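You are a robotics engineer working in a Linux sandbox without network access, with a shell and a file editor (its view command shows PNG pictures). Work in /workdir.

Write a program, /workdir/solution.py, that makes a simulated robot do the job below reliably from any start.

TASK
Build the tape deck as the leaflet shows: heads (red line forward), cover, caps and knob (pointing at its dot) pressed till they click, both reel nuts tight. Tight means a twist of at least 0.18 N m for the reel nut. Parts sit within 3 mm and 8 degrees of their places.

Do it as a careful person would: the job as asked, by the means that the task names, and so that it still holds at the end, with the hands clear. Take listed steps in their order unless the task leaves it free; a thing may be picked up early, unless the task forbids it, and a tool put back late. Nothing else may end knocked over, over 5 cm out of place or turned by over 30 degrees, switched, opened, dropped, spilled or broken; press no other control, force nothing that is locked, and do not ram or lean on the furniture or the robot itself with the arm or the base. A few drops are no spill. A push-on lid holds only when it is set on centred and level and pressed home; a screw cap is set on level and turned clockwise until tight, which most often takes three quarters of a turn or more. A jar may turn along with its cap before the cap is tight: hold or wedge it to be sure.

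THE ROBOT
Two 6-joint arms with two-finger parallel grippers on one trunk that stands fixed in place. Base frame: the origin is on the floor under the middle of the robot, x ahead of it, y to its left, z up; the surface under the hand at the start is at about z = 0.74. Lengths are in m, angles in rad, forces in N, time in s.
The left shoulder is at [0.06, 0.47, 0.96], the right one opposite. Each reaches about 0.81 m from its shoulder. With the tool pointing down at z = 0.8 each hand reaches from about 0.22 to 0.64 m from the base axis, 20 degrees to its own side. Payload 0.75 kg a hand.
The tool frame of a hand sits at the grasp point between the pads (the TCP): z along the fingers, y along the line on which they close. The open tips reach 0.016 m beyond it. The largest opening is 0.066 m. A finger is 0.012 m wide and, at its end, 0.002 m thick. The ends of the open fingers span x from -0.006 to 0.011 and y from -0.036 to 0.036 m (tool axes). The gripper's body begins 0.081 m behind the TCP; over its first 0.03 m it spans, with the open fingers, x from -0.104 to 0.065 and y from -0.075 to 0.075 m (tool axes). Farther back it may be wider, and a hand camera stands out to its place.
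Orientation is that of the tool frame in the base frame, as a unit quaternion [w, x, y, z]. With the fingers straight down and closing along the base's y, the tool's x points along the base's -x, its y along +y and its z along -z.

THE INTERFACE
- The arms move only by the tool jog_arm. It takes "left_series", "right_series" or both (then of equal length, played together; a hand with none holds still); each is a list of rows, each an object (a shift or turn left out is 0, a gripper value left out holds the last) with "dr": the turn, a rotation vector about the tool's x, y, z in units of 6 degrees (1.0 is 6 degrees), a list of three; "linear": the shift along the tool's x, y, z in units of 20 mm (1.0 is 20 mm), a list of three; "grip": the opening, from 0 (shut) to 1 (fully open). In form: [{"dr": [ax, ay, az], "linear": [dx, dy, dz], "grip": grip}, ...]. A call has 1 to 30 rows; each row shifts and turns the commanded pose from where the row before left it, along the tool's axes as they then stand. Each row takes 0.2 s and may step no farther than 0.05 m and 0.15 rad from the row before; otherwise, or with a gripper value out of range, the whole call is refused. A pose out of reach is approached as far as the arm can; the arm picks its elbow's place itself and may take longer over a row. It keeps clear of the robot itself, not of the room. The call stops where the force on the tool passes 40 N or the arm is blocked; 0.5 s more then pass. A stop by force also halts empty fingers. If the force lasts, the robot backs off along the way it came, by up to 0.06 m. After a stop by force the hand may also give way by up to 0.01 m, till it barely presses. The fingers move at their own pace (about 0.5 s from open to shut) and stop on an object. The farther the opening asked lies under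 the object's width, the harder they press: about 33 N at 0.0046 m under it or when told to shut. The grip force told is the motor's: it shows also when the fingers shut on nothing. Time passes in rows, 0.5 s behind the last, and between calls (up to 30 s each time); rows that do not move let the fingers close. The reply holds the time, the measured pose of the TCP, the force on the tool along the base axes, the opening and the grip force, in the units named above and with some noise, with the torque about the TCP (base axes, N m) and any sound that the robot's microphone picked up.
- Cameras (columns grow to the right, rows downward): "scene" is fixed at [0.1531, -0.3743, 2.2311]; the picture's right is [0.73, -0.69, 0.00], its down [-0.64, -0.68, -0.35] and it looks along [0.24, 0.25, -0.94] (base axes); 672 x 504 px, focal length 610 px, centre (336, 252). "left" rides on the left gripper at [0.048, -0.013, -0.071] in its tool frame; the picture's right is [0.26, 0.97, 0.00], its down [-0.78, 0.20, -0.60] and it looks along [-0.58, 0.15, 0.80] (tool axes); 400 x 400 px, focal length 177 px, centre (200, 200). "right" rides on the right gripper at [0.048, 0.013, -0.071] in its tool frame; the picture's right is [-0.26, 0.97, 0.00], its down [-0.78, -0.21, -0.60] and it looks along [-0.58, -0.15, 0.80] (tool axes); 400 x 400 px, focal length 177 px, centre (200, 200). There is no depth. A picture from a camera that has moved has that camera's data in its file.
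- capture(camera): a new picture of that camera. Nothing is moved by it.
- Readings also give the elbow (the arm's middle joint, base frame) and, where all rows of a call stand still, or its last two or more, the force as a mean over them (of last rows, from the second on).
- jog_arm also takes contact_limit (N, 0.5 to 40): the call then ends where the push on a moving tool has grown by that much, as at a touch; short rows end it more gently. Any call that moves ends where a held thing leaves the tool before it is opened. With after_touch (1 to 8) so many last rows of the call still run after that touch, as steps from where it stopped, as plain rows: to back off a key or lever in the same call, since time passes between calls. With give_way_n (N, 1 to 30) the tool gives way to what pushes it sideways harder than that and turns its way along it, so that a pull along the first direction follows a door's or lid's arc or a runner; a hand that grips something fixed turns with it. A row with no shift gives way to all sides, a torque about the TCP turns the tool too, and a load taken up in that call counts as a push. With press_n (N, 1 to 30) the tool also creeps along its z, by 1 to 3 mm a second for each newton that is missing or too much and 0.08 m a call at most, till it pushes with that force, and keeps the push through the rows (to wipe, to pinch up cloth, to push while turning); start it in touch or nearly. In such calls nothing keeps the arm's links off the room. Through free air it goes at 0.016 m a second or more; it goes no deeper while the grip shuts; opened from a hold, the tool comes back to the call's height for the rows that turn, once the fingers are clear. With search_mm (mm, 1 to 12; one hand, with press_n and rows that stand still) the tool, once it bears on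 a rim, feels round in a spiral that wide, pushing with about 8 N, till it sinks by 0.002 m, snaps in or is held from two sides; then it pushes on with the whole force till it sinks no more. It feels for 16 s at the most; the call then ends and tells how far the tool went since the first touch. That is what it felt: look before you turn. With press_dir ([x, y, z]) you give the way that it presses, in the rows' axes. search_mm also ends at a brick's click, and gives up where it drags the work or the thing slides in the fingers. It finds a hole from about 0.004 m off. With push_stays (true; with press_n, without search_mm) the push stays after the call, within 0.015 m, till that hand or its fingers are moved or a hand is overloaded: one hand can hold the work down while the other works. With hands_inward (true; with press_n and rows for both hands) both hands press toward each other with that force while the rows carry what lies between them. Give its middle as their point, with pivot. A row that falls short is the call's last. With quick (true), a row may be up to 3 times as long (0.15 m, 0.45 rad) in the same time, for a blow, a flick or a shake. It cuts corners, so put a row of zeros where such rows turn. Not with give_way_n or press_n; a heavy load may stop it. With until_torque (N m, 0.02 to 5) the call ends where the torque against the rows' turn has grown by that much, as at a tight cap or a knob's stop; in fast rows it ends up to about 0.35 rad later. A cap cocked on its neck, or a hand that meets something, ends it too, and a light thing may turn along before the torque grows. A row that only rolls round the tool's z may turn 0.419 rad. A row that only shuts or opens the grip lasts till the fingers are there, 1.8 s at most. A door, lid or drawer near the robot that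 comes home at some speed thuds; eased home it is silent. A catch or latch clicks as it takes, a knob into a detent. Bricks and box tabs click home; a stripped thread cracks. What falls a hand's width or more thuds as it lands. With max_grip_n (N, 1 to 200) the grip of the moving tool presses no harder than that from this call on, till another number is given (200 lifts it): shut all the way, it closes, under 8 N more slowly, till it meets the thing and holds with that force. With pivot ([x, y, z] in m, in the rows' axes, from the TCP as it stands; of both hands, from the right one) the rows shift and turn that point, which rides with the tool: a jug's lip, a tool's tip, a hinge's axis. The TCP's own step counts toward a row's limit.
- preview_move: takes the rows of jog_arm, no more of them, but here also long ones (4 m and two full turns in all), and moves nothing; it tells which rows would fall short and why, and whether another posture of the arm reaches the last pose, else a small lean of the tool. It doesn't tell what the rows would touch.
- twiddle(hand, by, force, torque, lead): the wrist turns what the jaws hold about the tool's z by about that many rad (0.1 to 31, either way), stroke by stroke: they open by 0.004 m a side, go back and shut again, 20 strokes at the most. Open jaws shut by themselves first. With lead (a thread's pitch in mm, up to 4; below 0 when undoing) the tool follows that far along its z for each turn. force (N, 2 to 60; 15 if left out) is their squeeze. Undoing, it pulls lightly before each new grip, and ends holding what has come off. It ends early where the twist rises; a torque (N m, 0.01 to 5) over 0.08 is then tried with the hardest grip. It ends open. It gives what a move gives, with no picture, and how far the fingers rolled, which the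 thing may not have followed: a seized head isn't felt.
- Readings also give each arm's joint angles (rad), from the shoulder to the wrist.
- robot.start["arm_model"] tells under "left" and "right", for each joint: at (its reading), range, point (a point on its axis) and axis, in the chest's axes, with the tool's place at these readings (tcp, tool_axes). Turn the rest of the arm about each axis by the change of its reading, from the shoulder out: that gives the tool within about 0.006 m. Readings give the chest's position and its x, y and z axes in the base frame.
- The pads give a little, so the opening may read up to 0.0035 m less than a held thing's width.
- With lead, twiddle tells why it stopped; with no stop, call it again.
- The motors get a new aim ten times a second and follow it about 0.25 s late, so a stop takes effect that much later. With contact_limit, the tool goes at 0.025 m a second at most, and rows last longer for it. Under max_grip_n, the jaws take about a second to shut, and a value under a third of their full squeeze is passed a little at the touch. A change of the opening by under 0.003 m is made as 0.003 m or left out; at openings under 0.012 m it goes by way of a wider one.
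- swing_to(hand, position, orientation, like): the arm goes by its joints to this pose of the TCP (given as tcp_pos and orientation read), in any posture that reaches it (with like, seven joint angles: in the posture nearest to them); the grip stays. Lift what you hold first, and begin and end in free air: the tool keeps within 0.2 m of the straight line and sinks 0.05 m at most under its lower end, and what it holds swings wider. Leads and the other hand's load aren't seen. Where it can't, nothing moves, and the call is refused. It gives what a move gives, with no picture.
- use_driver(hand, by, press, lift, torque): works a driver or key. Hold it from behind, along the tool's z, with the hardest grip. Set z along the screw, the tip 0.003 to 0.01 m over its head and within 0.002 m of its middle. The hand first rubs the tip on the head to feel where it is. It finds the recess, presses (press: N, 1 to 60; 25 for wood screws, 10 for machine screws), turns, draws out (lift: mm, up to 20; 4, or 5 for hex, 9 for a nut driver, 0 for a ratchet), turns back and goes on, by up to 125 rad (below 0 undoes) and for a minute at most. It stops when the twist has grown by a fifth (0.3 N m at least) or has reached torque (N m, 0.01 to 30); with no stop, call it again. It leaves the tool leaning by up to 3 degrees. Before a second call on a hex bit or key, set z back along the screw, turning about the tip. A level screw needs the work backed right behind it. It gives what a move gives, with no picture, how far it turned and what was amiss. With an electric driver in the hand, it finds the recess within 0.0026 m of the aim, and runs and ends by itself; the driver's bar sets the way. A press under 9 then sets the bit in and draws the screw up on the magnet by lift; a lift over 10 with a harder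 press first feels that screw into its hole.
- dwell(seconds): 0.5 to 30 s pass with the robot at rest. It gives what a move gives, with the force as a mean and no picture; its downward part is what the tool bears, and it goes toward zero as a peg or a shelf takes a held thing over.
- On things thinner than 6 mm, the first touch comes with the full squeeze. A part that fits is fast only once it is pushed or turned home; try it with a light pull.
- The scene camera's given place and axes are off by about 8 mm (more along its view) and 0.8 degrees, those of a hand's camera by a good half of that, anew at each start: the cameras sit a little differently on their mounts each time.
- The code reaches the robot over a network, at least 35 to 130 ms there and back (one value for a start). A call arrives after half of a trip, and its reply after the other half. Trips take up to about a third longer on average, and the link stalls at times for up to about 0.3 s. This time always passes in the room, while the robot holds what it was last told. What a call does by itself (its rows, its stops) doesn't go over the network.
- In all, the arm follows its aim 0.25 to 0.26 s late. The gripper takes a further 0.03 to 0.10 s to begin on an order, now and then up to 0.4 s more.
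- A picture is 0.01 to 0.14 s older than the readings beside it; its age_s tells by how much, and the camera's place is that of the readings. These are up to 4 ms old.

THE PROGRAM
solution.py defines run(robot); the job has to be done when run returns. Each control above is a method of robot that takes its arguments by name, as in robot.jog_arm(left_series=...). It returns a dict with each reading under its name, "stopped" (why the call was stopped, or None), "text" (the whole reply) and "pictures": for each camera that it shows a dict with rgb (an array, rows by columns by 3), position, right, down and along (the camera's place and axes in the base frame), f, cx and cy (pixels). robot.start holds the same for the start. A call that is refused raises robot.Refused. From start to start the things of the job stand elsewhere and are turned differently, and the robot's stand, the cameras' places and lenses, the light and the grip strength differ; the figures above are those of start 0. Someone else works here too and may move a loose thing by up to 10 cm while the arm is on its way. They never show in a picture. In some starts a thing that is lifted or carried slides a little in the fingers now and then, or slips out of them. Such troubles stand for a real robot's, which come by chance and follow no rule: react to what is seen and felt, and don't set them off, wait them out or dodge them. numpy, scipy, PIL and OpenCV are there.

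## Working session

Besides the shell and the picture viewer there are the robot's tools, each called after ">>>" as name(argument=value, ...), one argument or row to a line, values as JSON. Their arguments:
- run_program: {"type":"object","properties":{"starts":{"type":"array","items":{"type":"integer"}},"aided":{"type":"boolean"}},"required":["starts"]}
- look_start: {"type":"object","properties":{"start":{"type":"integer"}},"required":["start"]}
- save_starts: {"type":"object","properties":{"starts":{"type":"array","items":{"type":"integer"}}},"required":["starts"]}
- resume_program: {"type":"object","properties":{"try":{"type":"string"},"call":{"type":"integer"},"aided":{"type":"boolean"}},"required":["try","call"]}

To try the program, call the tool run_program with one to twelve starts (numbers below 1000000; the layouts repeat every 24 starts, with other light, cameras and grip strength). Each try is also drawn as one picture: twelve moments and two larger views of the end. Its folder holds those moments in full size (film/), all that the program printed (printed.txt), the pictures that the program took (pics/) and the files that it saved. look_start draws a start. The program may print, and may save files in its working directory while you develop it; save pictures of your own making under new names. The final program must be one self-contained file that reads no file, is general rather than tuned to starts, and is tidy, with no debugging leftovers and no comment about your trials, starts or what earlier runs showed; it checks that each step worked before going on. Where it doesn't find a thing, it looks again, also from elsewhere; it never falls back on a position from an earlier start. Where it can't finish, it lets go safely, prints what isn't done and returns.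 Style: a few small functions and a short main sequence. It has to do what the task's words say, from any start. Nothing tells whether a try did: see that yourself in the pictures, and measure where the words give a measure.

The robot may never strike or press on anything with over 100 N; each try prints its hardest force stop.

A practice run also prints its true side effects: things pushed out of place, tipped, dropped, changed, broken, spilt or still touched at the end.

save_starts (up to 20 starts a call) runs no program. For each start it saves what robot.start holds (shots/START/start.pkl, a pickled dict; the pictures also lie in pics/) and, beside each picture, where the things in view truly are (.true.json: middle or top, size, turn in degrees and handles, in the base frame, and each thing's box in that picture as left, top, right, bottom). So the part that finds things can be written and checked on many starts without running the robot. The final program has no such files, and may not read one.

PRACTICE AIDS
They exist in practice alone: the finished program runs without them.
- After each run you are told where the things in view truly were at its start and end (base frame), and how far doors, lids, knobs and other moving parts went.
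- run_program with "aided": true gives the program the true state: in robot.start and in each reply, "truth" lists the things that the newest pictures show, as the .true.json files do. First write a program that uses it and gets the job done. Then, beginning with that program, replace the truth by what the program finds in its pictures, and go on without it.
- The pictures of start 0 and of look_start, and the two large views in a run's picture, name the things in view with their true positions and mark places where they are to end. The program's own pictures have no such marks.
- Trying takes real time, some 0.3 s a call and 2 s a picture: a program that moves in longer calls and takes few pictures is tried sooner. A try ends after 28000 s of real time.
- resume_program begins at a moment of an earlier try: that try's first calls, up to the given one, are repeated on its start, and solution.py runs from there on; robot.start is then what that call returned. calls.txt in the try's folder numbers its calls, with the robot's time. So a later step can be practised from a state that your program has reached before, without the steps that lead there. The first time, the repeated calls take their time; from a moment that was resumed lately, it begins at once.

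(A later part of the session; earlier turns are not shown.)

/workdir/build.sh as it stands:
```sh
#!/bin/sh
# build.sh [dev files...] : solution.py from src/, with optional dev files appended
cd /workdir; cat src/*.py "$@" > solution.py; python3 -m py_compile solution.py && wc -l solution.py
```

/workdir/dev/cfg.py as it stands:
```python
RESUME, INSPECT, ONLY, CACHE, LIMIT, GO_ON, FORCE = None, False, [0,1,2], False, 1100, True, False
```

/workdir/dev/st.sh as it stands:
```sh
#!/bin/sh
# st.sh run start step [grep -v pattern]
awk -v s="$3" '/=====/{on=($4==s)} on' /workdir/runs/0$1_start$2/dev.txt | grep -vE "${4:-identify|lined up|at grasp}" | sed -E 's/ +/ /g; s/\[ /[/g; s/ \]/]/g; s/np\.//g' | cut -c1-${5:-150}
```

>>> run_program(
  starts=[16,40,64,136,11,23,22,14],
)

```text
start 16: the program ran to its end; ended at 554 s after 284 calls; force stops 0; side effects: none; picture: runs/049_start16/film.png
truly, at the start (base frame, m): reel table middle [0.631, 0.295, 0.748], turned -91.0 degrees; full reel middle [0.564, 0.186, 0.782], turned -102.0 degrees; reel table middle [0.715, -0.494, 0.748], turned -112.0 degrees; empty reel middle [0.544, -0.457, 0.782], turned -83.0 degrees; roller spacer middle [0.711, 0.212, 0.745], turned -9.0 degrees; guide roller middle [0.648, -0.207, 0.747], turned -26.0 degrees; roller spacer middle [0.422, 0.198, 0.757], turned 145.0 degrees; guide roller middle [0.33, -0.402, 0.753], turned 22.0 degrees; roller spacer middle [0.266, 0.18, 0.745], turned 175.0 degrees; pinch roller middle [0.509, -0.639, 0.747], turned 112.0 degrees; reel nut middle [0.396, -0.599, 0.754], turned -10.0 degrees; reel nut middle [0.498, -0.537, 0.749], turned -77.0 degrees; roller cap middle [0.303, -0.362, 0.746], turned 4.0 degrees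; roller cap middle [0.278, -0.486, 0.746], turned 116.0 degrees; roller cap middle [0.319, -0.466, 0.746], turned 4.0 degrees; erase head middle [0.619, 0.086, 0.75], turned 80.0 degrees
truly, at the end (base frame, m): reel table middle [0.631, 0.295, 0.748], turned -91.0 degrees; full reel middle [0.562, 0.188, 0.782], turned -106.0 degrees; reel table middle [0.715, -0.494, 0.748], turned -112.0 degrees; empty reel middle [0.544, -0.457, 0.782], turned -83.0 degrees; roller spacer middle [0.711, 0.212, 0.745], turned -9.0 degrees; guide roller middle [0.648, -0.207, 0.747], turned -26.0 degrees; roller spacer middle [0.422, 0.198, 0.757], turned 145.0 degrees; guide roller middle [0.33, -0.402, 0.753], turned 22.0 degrees; roller spacer middle [0.266, 0.18, 0.745], turned 175.0 degrees; pinch roller middle [0.509, -0.639, 0.747], turned 112.0 degrees; reel nut middle [0.396, -0.599, 0.754], turned -10.0 degrees; reel nut middle [0.498, -0.537, 0.749], turned -77.0 degrees; roller cap middle [0.303, -0.362, 0.746], turned 4.0 degrees; roller cap middle [0.278, -0.486, 0.746], turned 116.0 degrees; roller cap middle [0.319, -0.466, 0.746], turned 4.0 degrees; erase head middle [0.407, -0.101, 0.831], turned -91.0 degrees

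start 40: the program ran to its end; ended at 530 s after 283 calls; force stops 0; side effects: none; picture: runs/049_start40/film.png
truly, at the start (base frame, m): reel table middle [0.631, 0.295, 0.748], turned -91.0 degrees; full reel middle [0.564, 0.186, 0.782], turned -102.0 degrees; reel table middle [0.715, -0.494, 0.748], turned -112.0 degrees; empty reel middle [0.544, -0.457, 0.782], turned -83.0 degrees; roller spacer middle [0.711, 0.212, 0.745], turned -9.0 degrees; guide roller middle [0.648, -0.207, 0.747], turned -26.0 degrees; roller spacer middle [0.422, 0.198, 0.757], turned 145.0 degrees; guide roller middle [0.33, -0.402, 0.753], turned 22.0 degrees; roller spacer middle [0.266, 0.18, 0.745], turned 175.0 degrees; pinch roller middle [0.509, -0.639, 0.747], turned 112.0 degrees; reel nut middle [0.396, -0.599, 0.754], turned -10.0 degrees; reel nut middle [0.498, -0.537, 0.749], turned -77.0 degrees; roller cap middle [0.303, -0.362, 0.746], turned 4.0 degrees; roller cap middle [0.278, -0.486, 0.746], turned 116.0 degrees; roller cap middle [0.319, -0.466, 0.746], turned 4.0 degrees; erase head middle [0.619, 0.086, 0.75], turned 80.0 degrees
truly, at the end (base frame, m): reel table middle [0.631, 0.295, 0.748], turned -91.0 degrees; full reel middle [0.562, 0.188, 0.782], turned -107.0 degrees; reel table middle [0.715, -0.494, 0.748], turned -112.0 degrees; empty reel middle [0.544, -0.457, 0.782], turned -83.0 degrees; roller spacer middle [0.711, 0.212, 0.745], turned -9.0 degrees; guide roller middle [0.648, -0.207, 0.747], turned -26.0 degrees; roller spacer middle [0.422, 0.198, 0.757], turned 145.0 degrees; guide roller middle [0.33, -0.402, 0.753], turned 22.0 degrees; roller spacer middle [0.266, 0.18, 0.745], turned 175.0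 degrees; pinch roller middle [0.509, -0.639, 0.747], turned 112.0 degrees; reel nut middle [0.396, -0.599, 0.754], turned -10.0 degrees; reel nut middle [0.498, -0.537, 0.749], turned -77.0 degrees; roller cap middle [0.303, -0.362, 0.746], turned 4.0 degrees; roller cap middle [0.278, -0.486, 0.746], turned 116.0 degrees; roller cap middle [0.319, -0.466, 0.746], turned 4.0 degrees; erase head middle [0.407, -0.101, 0.831], turned -90.0 degrees

start 64: the program ran to its end; ended at 536 s after 269 calls; force stops 0; side effects: none; picture: runs/049_start64/film.png
truly, at the start (base frame, m): reel table middle [0.631, 0.295, 0.748], turned -91.0 degrees; full reel middle [0.564, 0.187, 0.782], turned -102.0 degrees; reel table middle [0.715, -0.494, 0.748], turned -112.0 degrees; empty reel middle [0.544, -0.457, 0.782], turned -83.0 degrees; roller spacer middle [0.71, 0.212, 0.745], turned -9.0 degrees; guide roller middle [0.648, -0.207, 0.747], turned -26.0 degrees; roller spacer middle [0.422, 0.199, 0.757], turned 145.0 degrees; guide roller middle [0.33, -0.402, 0.753], turned 22.0 degrees; roller spacer middle [0.266, 0.18, 0.745], turned 175.0 degrees; pinch roller middle [0.509, -0.639, 0.747], turned 113.0 degrees; reel nut middle [0.396, -0.599, 0.754], turned -10.0 degrees; reel nut middle [0.498, -0.537, 0.749], turned -77.0 degrees; roller cap middle [0.303, -0.362, 0.746], turned 4.0 degrees; roller cap middle [0.278, -0.486, 0.746], turned 116.0 degrees; roller cap middle [0.319, -0.466, 0.746], turned 4.0 degrees; erase head middle [0.619, 0.087, 0.75], turned 80.0 degrees
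truly, at the end (base frame, m): reel table middle [0.631, 0.295, 0.748], turned -91.0 degrees; full reel middle [0.564, 0.187, 0.782], turned -102.0 degrees; reel table middle [0.715, -0.494, 0.748], turned -112.0 degrees; empty reel middle [0.544, -0.457, 0.782], turned -83.0 degrees; roller spacer middle [0.71, 0.212, 0.745], turned -9.0 degrees; guide roller middle [0.648, -0.207, 0.747], turned -26.0 degrees; roller spacer middle [0.422, 0.199, 0.757], turned 145.0 degrees; guide roller middle [0.33, -0.402, 0.753], turned 22.0 degrees; roller spacer middle [0.266, 0.18, 0.745], turned 175.0 degrees; pinch roller middle [0.509, -0.639, 0.747], turned 113.0 degrees; reel nut middle [0.396, -0.599, 0.754], turned -10.0 degrees; reel nut middle [0.498, -0.537, 0.749], turned -77.0 degrees; roller cap middle [0.303, -0.362, 0.746], turned 4.0 degrees; roller cap middle [0.278, -0.486, 0.746], turned 116.0 degrees; roller cap middle [0.319, -0.466, 0.746], turned 4.0 degrees; erase head middle [0.407, -0.101, 0.831], turned -91.0 degrees

start 136: the program ran to its end; ended at 534 s after 262 calls; force stops 0; side effects: none; picture: runs/049_start136/film.png
truly, at the start (base frame, m): reel table middle [0.631, 0.295, 0.748], turned -91.0 degrees; full reel middle [0.564, 0.186, 0.782], turned -102.0 degrees; reel table middle [0.715, -0.494, 0.748], turned -112.0 degrees; empty reel middle [0.544, -0.457, 0.782], turned -83.0 degrees; roller spacer middle [0.711, 0.212, 0.745], turned -9.0 degrees; guide roller middle [0.648, -0.207, 0.747], turned -26.0 degrees; roller spacer middle [0.422, 0.198, 0.757], turned 145.0 degrees; guide roller middle [0.33, -0.402, 0.753], turned 22.0 degrees; roller spacer middle [0.266, 0.18, 0.745], turned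 175.0 degrees; pinch roller middle [0.509, -0.639, 0.747], turned 112.0 degrees; reel nut middle [0.396, -0.599, 0.754], turned -10.0 degrees; reel nut middle [0.498, -0.537, 0.749], turned -77.0 degrees; roller cap middle [0.303, -0.362, 0.746], turned 4.0 degrees; roller cap middle [0.278, -0.486, 0.746], turned 116.0 degrees; roller cap middle [0.319, -0.466, 0.746], turned 4.0 degrees; erase head middle [0.619, 0.086, 0.75], turned 80.0 degrees
truly, at the end (base frame, m): reel table middle [0.631, 0.295, 0.748], turned -91.0 degrees; full reel middle [0.563, 0.187, 0.782], turned -105.0 degrees; reel table middle [0.715, -0.494, 0.748], turned -112.0 degrees; empty reel middle [0.544, -0.457, 0.782], turned -83.0 degrees; roller spacer middle [0.711, 0.212, 0.745], turned -9.0 degrees; guide roller middle [0.648, -0.207, 0.747], turned -26.0 degrees; roller spacer middle [0.422, 0.198, 0.757], turned 145.0 degrees; guide roller middle [0.33, -0.402, 0.753], turned 22.0 degrees; roller spacer middle [0.266, 0.18, 0.745], turned 175.0 degrees; pinch roller middle [0.509, -0.639, 0.747], turned 112.0 degrees; reel nut middle [0.396, -0.599, 0.754], turned -10.0 degrees; reel nut middle [0.498, -0.537, 0.749], turned -77.0 degrees; roller cap middle [0.303, -0.362, 0.746], turned 4.0 degrees; roller cap middle [0.278, -0.486, 0.746], turned 116.0 degrees; roller cap middle [0.319, -0.466, 0.746], turned 4.0 degrees; erase head middle [0.407, -0.101, 0.831], turned -90.0 degrees

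start 11: the program ran to its end; ended at 509 s after 258 calls; force stops 0; side effects: none; picture: runs/049_start11/film.png
truly, at the start (base frame, m): reel table middle [0.628, 0.335, 0.748], turned 29.0 degrees; full reel middle [0.626, 0.08, 0.782], turned -111.0 degrees; reel table middle [0.659, -0.709, 0.748], turned 23.0 degrees; empty reel middle [0.619, -0.486, 0.782], turned -64.0 degrees; roller spacer middle [0.569, 0.188, 0.745], turned 166.0 degrees; guide roller middle [0.694, -0.564, 0.747], turned 33.0 degrees; roller spacer middle [0.47, 0.273, 0.745], turned 152.0 degrees; guide roller middle [0.686, -0.439, 0.747], turned 101.0 degrees; roller spacer middle [0.327, -0.022, 0.745], turned 153.0 degrees; pinch roller middle [0.539, -0.607, 0.755], turned 29.0 degrees; reel nut middle [0.363, -0.619, 0.749], turned -152.0 degrees; reel nut middle [0.441, -0.684, 0.749], turned -81.0 degrees; roller cap middle [0.338, -0.349, 0.746], turned 44.0 degrees; roller cap middle [0.427, -0.487, 0.758], turned 71.0 degrees; roller cap middle [0.363, -0.493, 0.746], turned 20.0 degrees; erase head middle [0.549, 0.006, 0.75], turned -134.0 degrees
truly, at the end (base frame, m): reel table middle [0.628, 0.335, 0.748], turned 29.0 degrees; full reel middle [0.626, 0.08, 0.782], turned -111.0 degrees; reel table middle [0.659, -0.709, 0.748], turned 23.0 degrees; empty reel middle [0.619, -0.486, 0.782], turned -64.0 degrees; roller spacer middle [0.569, 0.188, 0.745], turned 166.0 degrees; guide roller middle [0.694, -0.564, 0.747], turned 33.0 degrees; roller spacer middle [0.47, 0.273, 0.745], turned 152.0 degrees; guide roller middle [0.686, -0.439, 0.747], turned 101.0 degrees; roller spacer middle [0.327, -0.022, 0.745], turned 153.0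 degrees; pinch roller middle [0.539, -0.607, 0.755], turned 29.0 degrees; reel nut middle [0.363, -0.619, 0.749], turned -152.0 degrees; reel nut middle [0.441, -0.684, 0.749], turned -81.0 degrees; roller cap middle [0.338, -0.349, 0.746], turned 44.0 degrees; roller cap middle [0.427, -0.487, 0.758], turned 71.0 degrees; roller cap middle [0.363, -0.493, 0.746], turned 20.0 degrees; erase head middle [0.457, -0.151, 0.832], turned -90.0 degrees

start 23: the program ran to its end; ended at 550 s after 273 calls; force stops 0; side effects: none; picture: runs/049_start23/film.png
truly, at the start (base frame, m): reel table middle [0.725, 0.359, 0.748], turned 104.0 degrees; full reel middle [0.63, 0.19, 0.782], turned -130.0 degrees; reel table middle [0.575, -0.504, 0.748], turned 83.0 degrees; empty reel middle [0.615, -0.385, 0.782], turned -65.0 degrees; roller spacer middle [0.357, -0.041, 0.745], turned 140.0 degrees; guide roller middle [0.522, -0.372, 0.753], turned 76.0 degrees; guide roller middle [0.658, -0.311, 0.747], turned -47.0 degrees; roller spacer middle [0.336, -0.147, 0.745], turned 66.0 degrees; pinch roller middle [0.342, -0.471, 0.747], turned 90.0 degrees; reel nut middle [0.422, -0.536, 0.754], turned -2.0 degrees; reel nut middle [0.495, -0.566, 0.749], turned 145.0 degrees; roller cap middle [0.353, -0.295, 0.746], turned 47.0 degrees; roller cap middle [0.366, -0.414, 0.746], turned 173.0 degrees; roller cap middle [0.465, -0.469, 0.758], turned 108.0 degrees; erase head middle [0.544, 0.124, 0.75], turned 28.0 degrees; record head middle [0.56, 0.272, 0.75], turned -69.0 degrees
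truly, at the end (base frame, m): reel table middle [0.725, 0.359, 0.748], turned 104.0 degrees; full reel middle [0.63, 0.19, 0.782], turned -130.0 degrees; reel table middle [0.575, -0.504, 0.748], turned 83.0 degrees; empty reel middle [0.615, -0.385, 0.782], turned -65.0 degrees; roller spacer middle [0.357, -0.041, 0.745], turned 140.0 degrees; guide roller middle [0.522, -0.372, 0.753], turned 76.0 degrees; roller spacer middle [0.564, 0.325, 0.745], turned -31.0 degrees; roller spacer middle [0.336, -0.147, 0.745], turned 66.0 degrees; pinch roller middle [0.342, -0.471, 0.747], turned 90.0 degrees; reel nut middle [0.422, -0.536, 0.754], turned -2.0 degrees; reel nut middle [0.495, -0.566, 0.749], turned 145.0 degrees; roller cap middle [0.353, -0.295, 0.746], turned 47.0 degrees; roller cap middle [0.366, -0.414, 0.746], turned 173.0 degrees; roller cap middle [0.465, -0.469, 0.758], turned 108.0 degrees; erase head middle [0.457, -0.051, 0.832], turned -91.0 degrees; record head middle [0.456, -0.088, 0.832], turned -91.0 degrees

start 22: the program ran to its end; ended at 549 s after 273 calls; force stops 0; side effects: none; picture: runs/049_start22/film.png
truly, at the start (base frame, m): reel table middle [0.597, 0.355, 0.748], turned -109.0 degrees; full reel middle [0.695, 0.227, 0.782], turned -101.0 degrees; reel table middle [0.684, -0.503, 0.748], turned -78.0 degrees; empty reel middle [0.663, -0.327, 0.782], turned -69.0 degrees; roller spacer middle [0.375, -0.048, 0.745], turned 33.0 degrees; guide roller middle [0.373, -0.179, 0.747], turned -128.0 degrees; roller spacer middle [0.483, 0.244, 0.757], turned 73.0 degrees; guide roller middle [0.634, -0.409, 0.747], turned 116.0 degrees; roller spacer middle [0.419, 0.309, 0.757], turned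 162.0 degrees; pinch roller middle [0.413, -0.37, 0.747], turned -106.0 degrees; reel nut middle [0.443, -0.514, 0.749], turned -95.0 degrees; reel nut middle [0.55, -0.509, 0.761], turned 177.0 degrees; roller cap middle [0.378, -0.268, 0.746], turned 173.0 degrees; roller cap middle [0.491, -0.372, 0.758], turned -63.0 degrees; roller cap middle [0.508, -0.433, 0.758], turned -91.0 degrees; erase head middle [0.458, 0.212, 0.758], turned -92.0 degrees
truly, at the end (base frame, m): full reel middle [0.695, 0.227, 0.782], turned -101.0 degrees; reel table middle [0.684, -0.503, 0.748], turned -78.0 degrees; empty reel middle [0.663, -0.327, 0.782], turned -69.0 degrees; roller spacer middle [0.375, -0.048, 0.745], turned 33.0 degrees; guide roller middle [0.373, -0.179, 0.747], turned -128.0 degrees; guide roller middle [0.634, -0.409, 0.747], turned 116.0 degrees; roller spacer middle [0.419, 0.309, 0.757], turned 162.0 degrees; pinch roller middle [0.413, -0.37, 0.747], turned -106.0 degrees; reel nut middle [0.443, -0.514, 0.749], turned -95.0 degrees; reel nut middle [0.55, -0.509, 0.761], turned 177.0 degrees; roller cap middle [0.378, -0.268, 0.746], turned 173.0 degrees; roller cap middle [0.491, -0.372, 0.758], turned -63.0 degrees; roller cap middle [0.508, -0.433, 0.758], turned -91.0 degrees; erase head middle [0.507, -0.001, 0.831], turned -89.0 degrees; record head middle [0.507, -0.038, 0.831], turned -89.0 degrees; play head middle [0.507, -0.075, 0.831], turned -90.0 degrees

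start 14: the program ran to its end; ended at 591 s after 291 calls; force stops 0; side effects: none; picture: runs/049_start14/film.png
truly, at the start (base frame, m): reel table middle [0.688, 0.336, 0.748], turned 55.0 degrees; full reel middle [0.523, 0.32, 0.782], turned -116.0 degrees; reel table middle [0.475, -0.472, 0.748], turned 90.0 degrees; empty reel middle [0.548, -0.288, 0.782], turned -69.0 degrees; roller spacer middle [0.615, 0.23, 0.745], turned 149.0 degrees; guide roller middle [0.609, -0.144, 0.747], turned 6.0 degrees; roller spacer middle [0.62, 0.109, 0.745], turned -125.0 degrees; guide roller middle [0.461, -0.367, 0.747], turned -30.0 degrees; roller spacer middle [0.377, 0.286, 0.747], turned 83.0 degrees; pinch roller middle [0.417, -0.478, 0.747], turned -6.0 degrees; reel nut middle [0.379, -0.431, 0.754], turned 30.0 degrees; roller cap middle [0.229, -0.133, 0.746], turned 155.0 degrees; roller cap middle [0.236, -0.293, 0.746], turned -66.0 degrees; roller cap middle [0.23, -0.357, 0.746], turned -14.0 degrees; erase head middle [0.432, 0.237, 0.75], turned 89.0 degrees; record head middle [0.605, 0.313, 0.75], turned 11.0 degrees
truly, at the end (base frame, m): reel table middle [0.688, 0.336, 0.748], turned 55.0 degrees; full reel middle [0.523, 0.32, 0.782], turned -116.0 degrees; reel table middle [0.475, -0.472, 0.748], turned 90.0 degrees; empty reel middle [0.548, -0.288, 0.782], turned -69.0 degrees; roller spacer middle [0.615, 0.23, 0.745], turned 149.0 degrees; guide roller middle [0.609, -0.144, 0.747], turned 6.0 degrees; roller spacer middle [0.62, 0.109, 0.745], turned -125.0 degrees; guide roller middle [0.461, -0.367, 0.747], turned -30.0 degrees; roller spacer middle [0.377, 0.286, 0.747], turned 83.0 degrees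; pinch roller middle [0.417, -0.478, 0.747], turned -6.0 degrees; reel nut middle [0.261, -0.446, 0.749], turned -118.0 degrees; reel nut middle [0.379, -0.431, 0.754], turned 30.0 degrees; roller cap middle [0.229, -0.133, 0.746], turned 155.0 degrees; roller cap middle [0.236, -0.293, 0.746], turned -66.0 degrees; roller cap middle [0.23, -0.357, 0.746], turned -14.0 degrees; erase head middle [0.357, 0.049, 0.831], turned -90.0 degrees
```

```bash
cd /workdir && for s in 16 40 64 136 11 23 22 14; do echo "--- $s"; grep -E "calibrated|TROUBLE|FAILED|edges|drag|END|SLID|seek" runs/049_start$s/dev.txt | cut -c1-170; done; dev/st.sh 49 16 0 'identify|lined up|orient' 180; dev/st.sh 49 64 0 'identify|lined up|orient' 180
```

```text
--- 16
  18    31 calibrated right [1.   1.   1.   1.   1.   0.99 1.   0.99] 1.00
  50    80 calibrated left [1.   0.99 0.99 1.   0.99 0.99 1.   1.  ] 1.00
  72   121 by its edges
 208   408 seek play head 3 [ 11 293 -64] 1.53 [-32 496 -21] 0.89 [113 151  10] 0.80 [74 67 10] 0.74 [-101  151   11] 0.73 [46 72 11] 0.68
 237   462 gauge 1.08 was 0.71 shift [-0.4   0.01  0.35] turn [-0.   -9.94 -0.  ] SLID w 21.0
 284   554 END
--- 40
  18    32 calibrated right [1.   1.   0.99 1.   1.   0.99 0.99 0.99] 1.00
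  50    82 calibrated left [1.   1.   0.99 0.99 0.99 0.99 0.99 1.  ] 0.96
  72   127 by its edges
 168   314 gauge 0.78 was 0.33 shift [-0.52  0.   -0.15] turn [ -0. -11.  -0.] SLID w 20.9
 283   530 END
--- 64
  18    32 calibrated right [1.   1.   1.   1.   1.   0.99 1.   0.99] 1.00
  50    83 calibrated left [1.   1.   0.99 1.   0.99 0.99 1.   1.  ] 1.00
  72   128 by its edges
 269   536 END
--- 136
  18    31 calibrated right [1.   0.99 1.   1.   1.   0.99 1.   0.99] 1.00
  50    81 calibrated left [1.   0.99 0.99 0.99 0.99 0.99 0.99 0.99] 1.00
  72   126 by its edges
 114   216 gauge 1.25 was 0.80 shift [-0.   -0.01  0.07] turn [-0.    7.32 -0.  ] SLID w 20.8
 262   534 END
--- 11
  18    31 calibrated right [1.   1.   1.   1.   1.   1.   1.   0.99] 1.00
  50    78 calibrated left [0.99 0.96 0.96 0.96 0.99 0.99 0.95 0.94] 1.00
 258   509 END
--- 23
  18    32 calibrated right [1.   0.98 0.99 0.99 1.   1.   1.   0.99] 1.00
  50    83 calibrated left [1.   0.98 0.98 1.   1.   0.99 0.98 0.92] 1.00
 273   550 END
--- 22
  18    32 calibrated right [1.   0.99 0.99 1.   0.99 0.99 0.99 0.99] 1.00
  50    83 calibrated left [1.   0.99 0.99 1.   0.99 0.99 0.99 0.99] 1.00
 116   228 seek record head 3 [-20 399 -64] 1.27
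 210   423 gauge 0.43 was 0.11 shift [-0.81  0.01 -1.51] turn [  0.  -13.6  -0. ] SLID w 20.8
 273   548 END
--- 14
  18    30 calibrated right [1.   0.99 0.99 1.   1.   1.   1.   0.99] 1.00
  51    85 calibrated left [1.   1.   0.99 1.   1.   1.   1.   0.99] 1.00
  87   169 gauge 0.78 was 0.48 shift [ 0.34 -0.02 -0.63] turn [-0.   -7.13  0.  ] SLID w 20.9
 137   271 by its edges
 137   271 drag left tool z [ 0. -0. -1.] x [-0.98  0.17 -0.  ] at [ 0.   -4.84 10.  ] by [21.21 21.21  0.  ] cost 0.2
 146   298 dragged [21.02  9.36  0.03] [-5.7, -0.3, 6.8] [-0.02, 0.05, 0.03]
 147   300 dragged [31.39 31.64  0.06] [-4.4, -1.1, 5.3] [0.0, 0.03, 0.07]
 291   591 END
 64 98 ===== 0 erase head
 72 121 inspected erase head [146.14 231.58 -64.5] -> erase head [144.98 231.8 -64.5] up [0. -1. 0.] score 1.47
 72 121 by its edges
 72 121 move left tool z [0.3 -0.4 -0.87] x [0.52 -0.69 0.5] way [0. 0. 1.] cost 12.5
 75 139 hover erase head score 1.55 moved [-0.41 0.06 0.]
 79 145 at grasp, miss in tool [-0.76 -0.94 -0.01 -3.23 -1.77 -1.91]
 80 146 gripped 28.6 of 30.4 miss in tool [0.54 -1.75 0.01 0.69 4.71 -0.18]
 82 147 gauge 1.48 was 1.14 shift [0.62 0.06 -0.27] turn [-0. -5.32 -0.] w 28.6
 82 147 next False [-115. 150. 10.] up [0. -1. 0.] tool z [0.35 -0.35 -0.87] cost 5.2
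 85 158 gauge 1.43 was 0.91 shift [1.18 0.03 -0.27] turn [0. -2.28 -0.] w 28.3
 89 163 set down [-0.74 1.49 -1.23]
 101 186 inspected erase head [-115. 150. 10.] -> erase head [-116.22 148.94 10.] up [0. -1. 0.] score 1.33
 101 186 move right tool z [0.01 0.64 -0.77] x [0.01 0.77 0.64] way [0. 0. 1.] cost 2.4
 104 195 hover erase head score 1.31 moved [0.17 -0.87 0.]
 110 204 at grasp, miss in tool [0.92 -0.47 -0. -1.13 1.58 -0.84]
 111 205 gripped 21.0 of 22.0 miss in tool [0.52 -0.82 0.15 -0.32 -0.37 0.19]
 113 206 gauge 1.27 was 0.93 shift [0.41 0.02 0.84] turn [0. 1.34 -0.] w 21.0
 113 206 next True [-68. 49. 20.] up [0. 0. 1.] tool z [0. 0.77 -0.64] cost 2.2
 115 212 gauge 1.09 was 0.79 shift [-0.16 0.07 1.66] turn [0. 1.61 -0.] w 20.7
 118 228 searched True [0.21 -0.82 2.13] sank
 125 238 examined erase head [-0.22 -0.9 -0.04 0. 0. -2.68] score 1.22
 64 100 ===== 0 erase head
 72 128 inspected erase head [145.02 233.19 -64.5] -> erase head [144.98 231.37 -64.5] up [0. -1. 0.] score 1.20
 72 128 by its edges
 72 128 move left tool z [0.27 -0.42 -0.87] x [0.47 -0.73 0.5] way [0. 0. 1.] cost 12.5
 74 137 hover erase head score 1.36 moved [-0.15 0.28 0.]
 82 148 at grasp, miss in tool [-0.26 -0.88 -0.4 0.52 1.45 -1.8]
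 83 149 gripped 28.1 of 30.4 miss in tool [0.63 -1.78 -0.33 3.69 6.54 2.01]
 85 151 gauge 1.57 was 1.40 shift [-0.59 -0.03 1.49] turn [-0. -0.83 0.] w 28.1
 85 151 next False [-115. 150. 10.] up [0. -1. 0.] tool z [0.35 -0.35 -0.87] cost 5.2
 88 162 gauge 1.64 was 1.41 shift [-0.7 0.01 1.66] turn [-0. -0.71 -0.] w 28.1
 91 166 set down [0.34 -0.24 0.17]
 103 190 inspected erase head [-115. 150. 10.] -> erase head [-116.01 148.11 10.] up [0. -1. 0.] score 1.25
 103 190 move right tool z [-0.03 0.64 -0.77] x [-0.03 0.77 0.64] way [0. 0. 1.] cost 2.4
 106 203 hover erase head score 1.27 moved [-0.58 0.74 0.]
 114 215 at grasp, miss in tool [-0.59 0.09 0.86 6.04 -2.22 -1.18]
 115 216 gripped 20.9 of 22.0 miss in tool [-0.21 0.54 1.14 1.69 2.31 2.12]
 117 217 gauge 1.23 was 1.06 shift [0.36 -0.01 0.22] turn [0. 6.34 -0.] w 20.9
 117 217 next True [-68. 49. 20.] up [0. 0. 1.] tool z [0. 0.77 -0.64] cost 2.2
 119 223 gauge 0.92 was 0.73 shift [-0.21 0.01 0.36] turn [0. 2.78 -0.] w 20.9
 122 234 searched False [0.18 1.25 5.12] sank
 124 235 gauge 0.78 was 0.57 shift [-0.58 0.05 0.05] turn [0. 0.12 -0.] w 20.9
 128 256 searched True [-0.29 1.15 0.94] sank
 135 267 examined erase head [-0.83 -0.53 -0.05 0. 0. -0.9] score 1.15
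```

```bash
cd /workdir && cp -r src src_v17 && echo "RESUME, INSPECT, ONLY, CACHE, LIMIT, GO_ON, FORCE = None, False, None, False, 1500, True, False" > dev/cfg.py && ./build.sh dev/hooks.py dev/cfg.py dev/exp8.py; cat dev/sum.py; df -h /workdir | tail -1
```

```text
2345 solution.py
import sys,glob,re
for d in sorted(glob.glob('/workdir/runs/%03d_start*'%int(sys.argv[1])),key=lambda d:int(d.split('start')[-1])):
    if sys.argv[2:] and d.split('start')[-1] not in sys.argv[2:]: continue
    steps=[]; 
    for l in open(d+'/dev.txt'):
        m=re.match(r'\s*(\d+)\s+(\d+) (.*)',l)
        if not m: print(l.rstrip()[:200]); continue
        t,x=int(m[2]),m[3]
        if x.startswith('====='): steps.append([x.split()[1],t,[],t]); continue
        if not steps: steps.append(['S',0,[],0])
        e=steps[-1][2]; steps[-1][3]=t
        if x.startswith('TROUBLE'): e.append('!'+x[8:38])
        elif x.startswith('FAILED'): e.append('FAILED')
        elif x.startswith('drag '): e.append('drag')
        elif x.startswith('seek'): e.append('seek')
        elif x.startswith('move'): e.append('m')
        elif x.startswith('pushed'): e.append('push')
        elif x.startswith('stroke'): e.append('t')
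        elif 'SLID' in x: e.append('slid')
        elif 'view is left' in x: e.append('noview')
    print(d.split('start')[-1],'|'.join(' %s:%ds %s '%(s[0],s[3]-s[1],' '.join(s[2])) for s in steps if s[2] not in(['m'],['m','m'],['m','t']) or s[3]-s[1]>(420 if s[0] in('18','19') else 190)))
/dev/vda        252G   12G   70G  15% /
```

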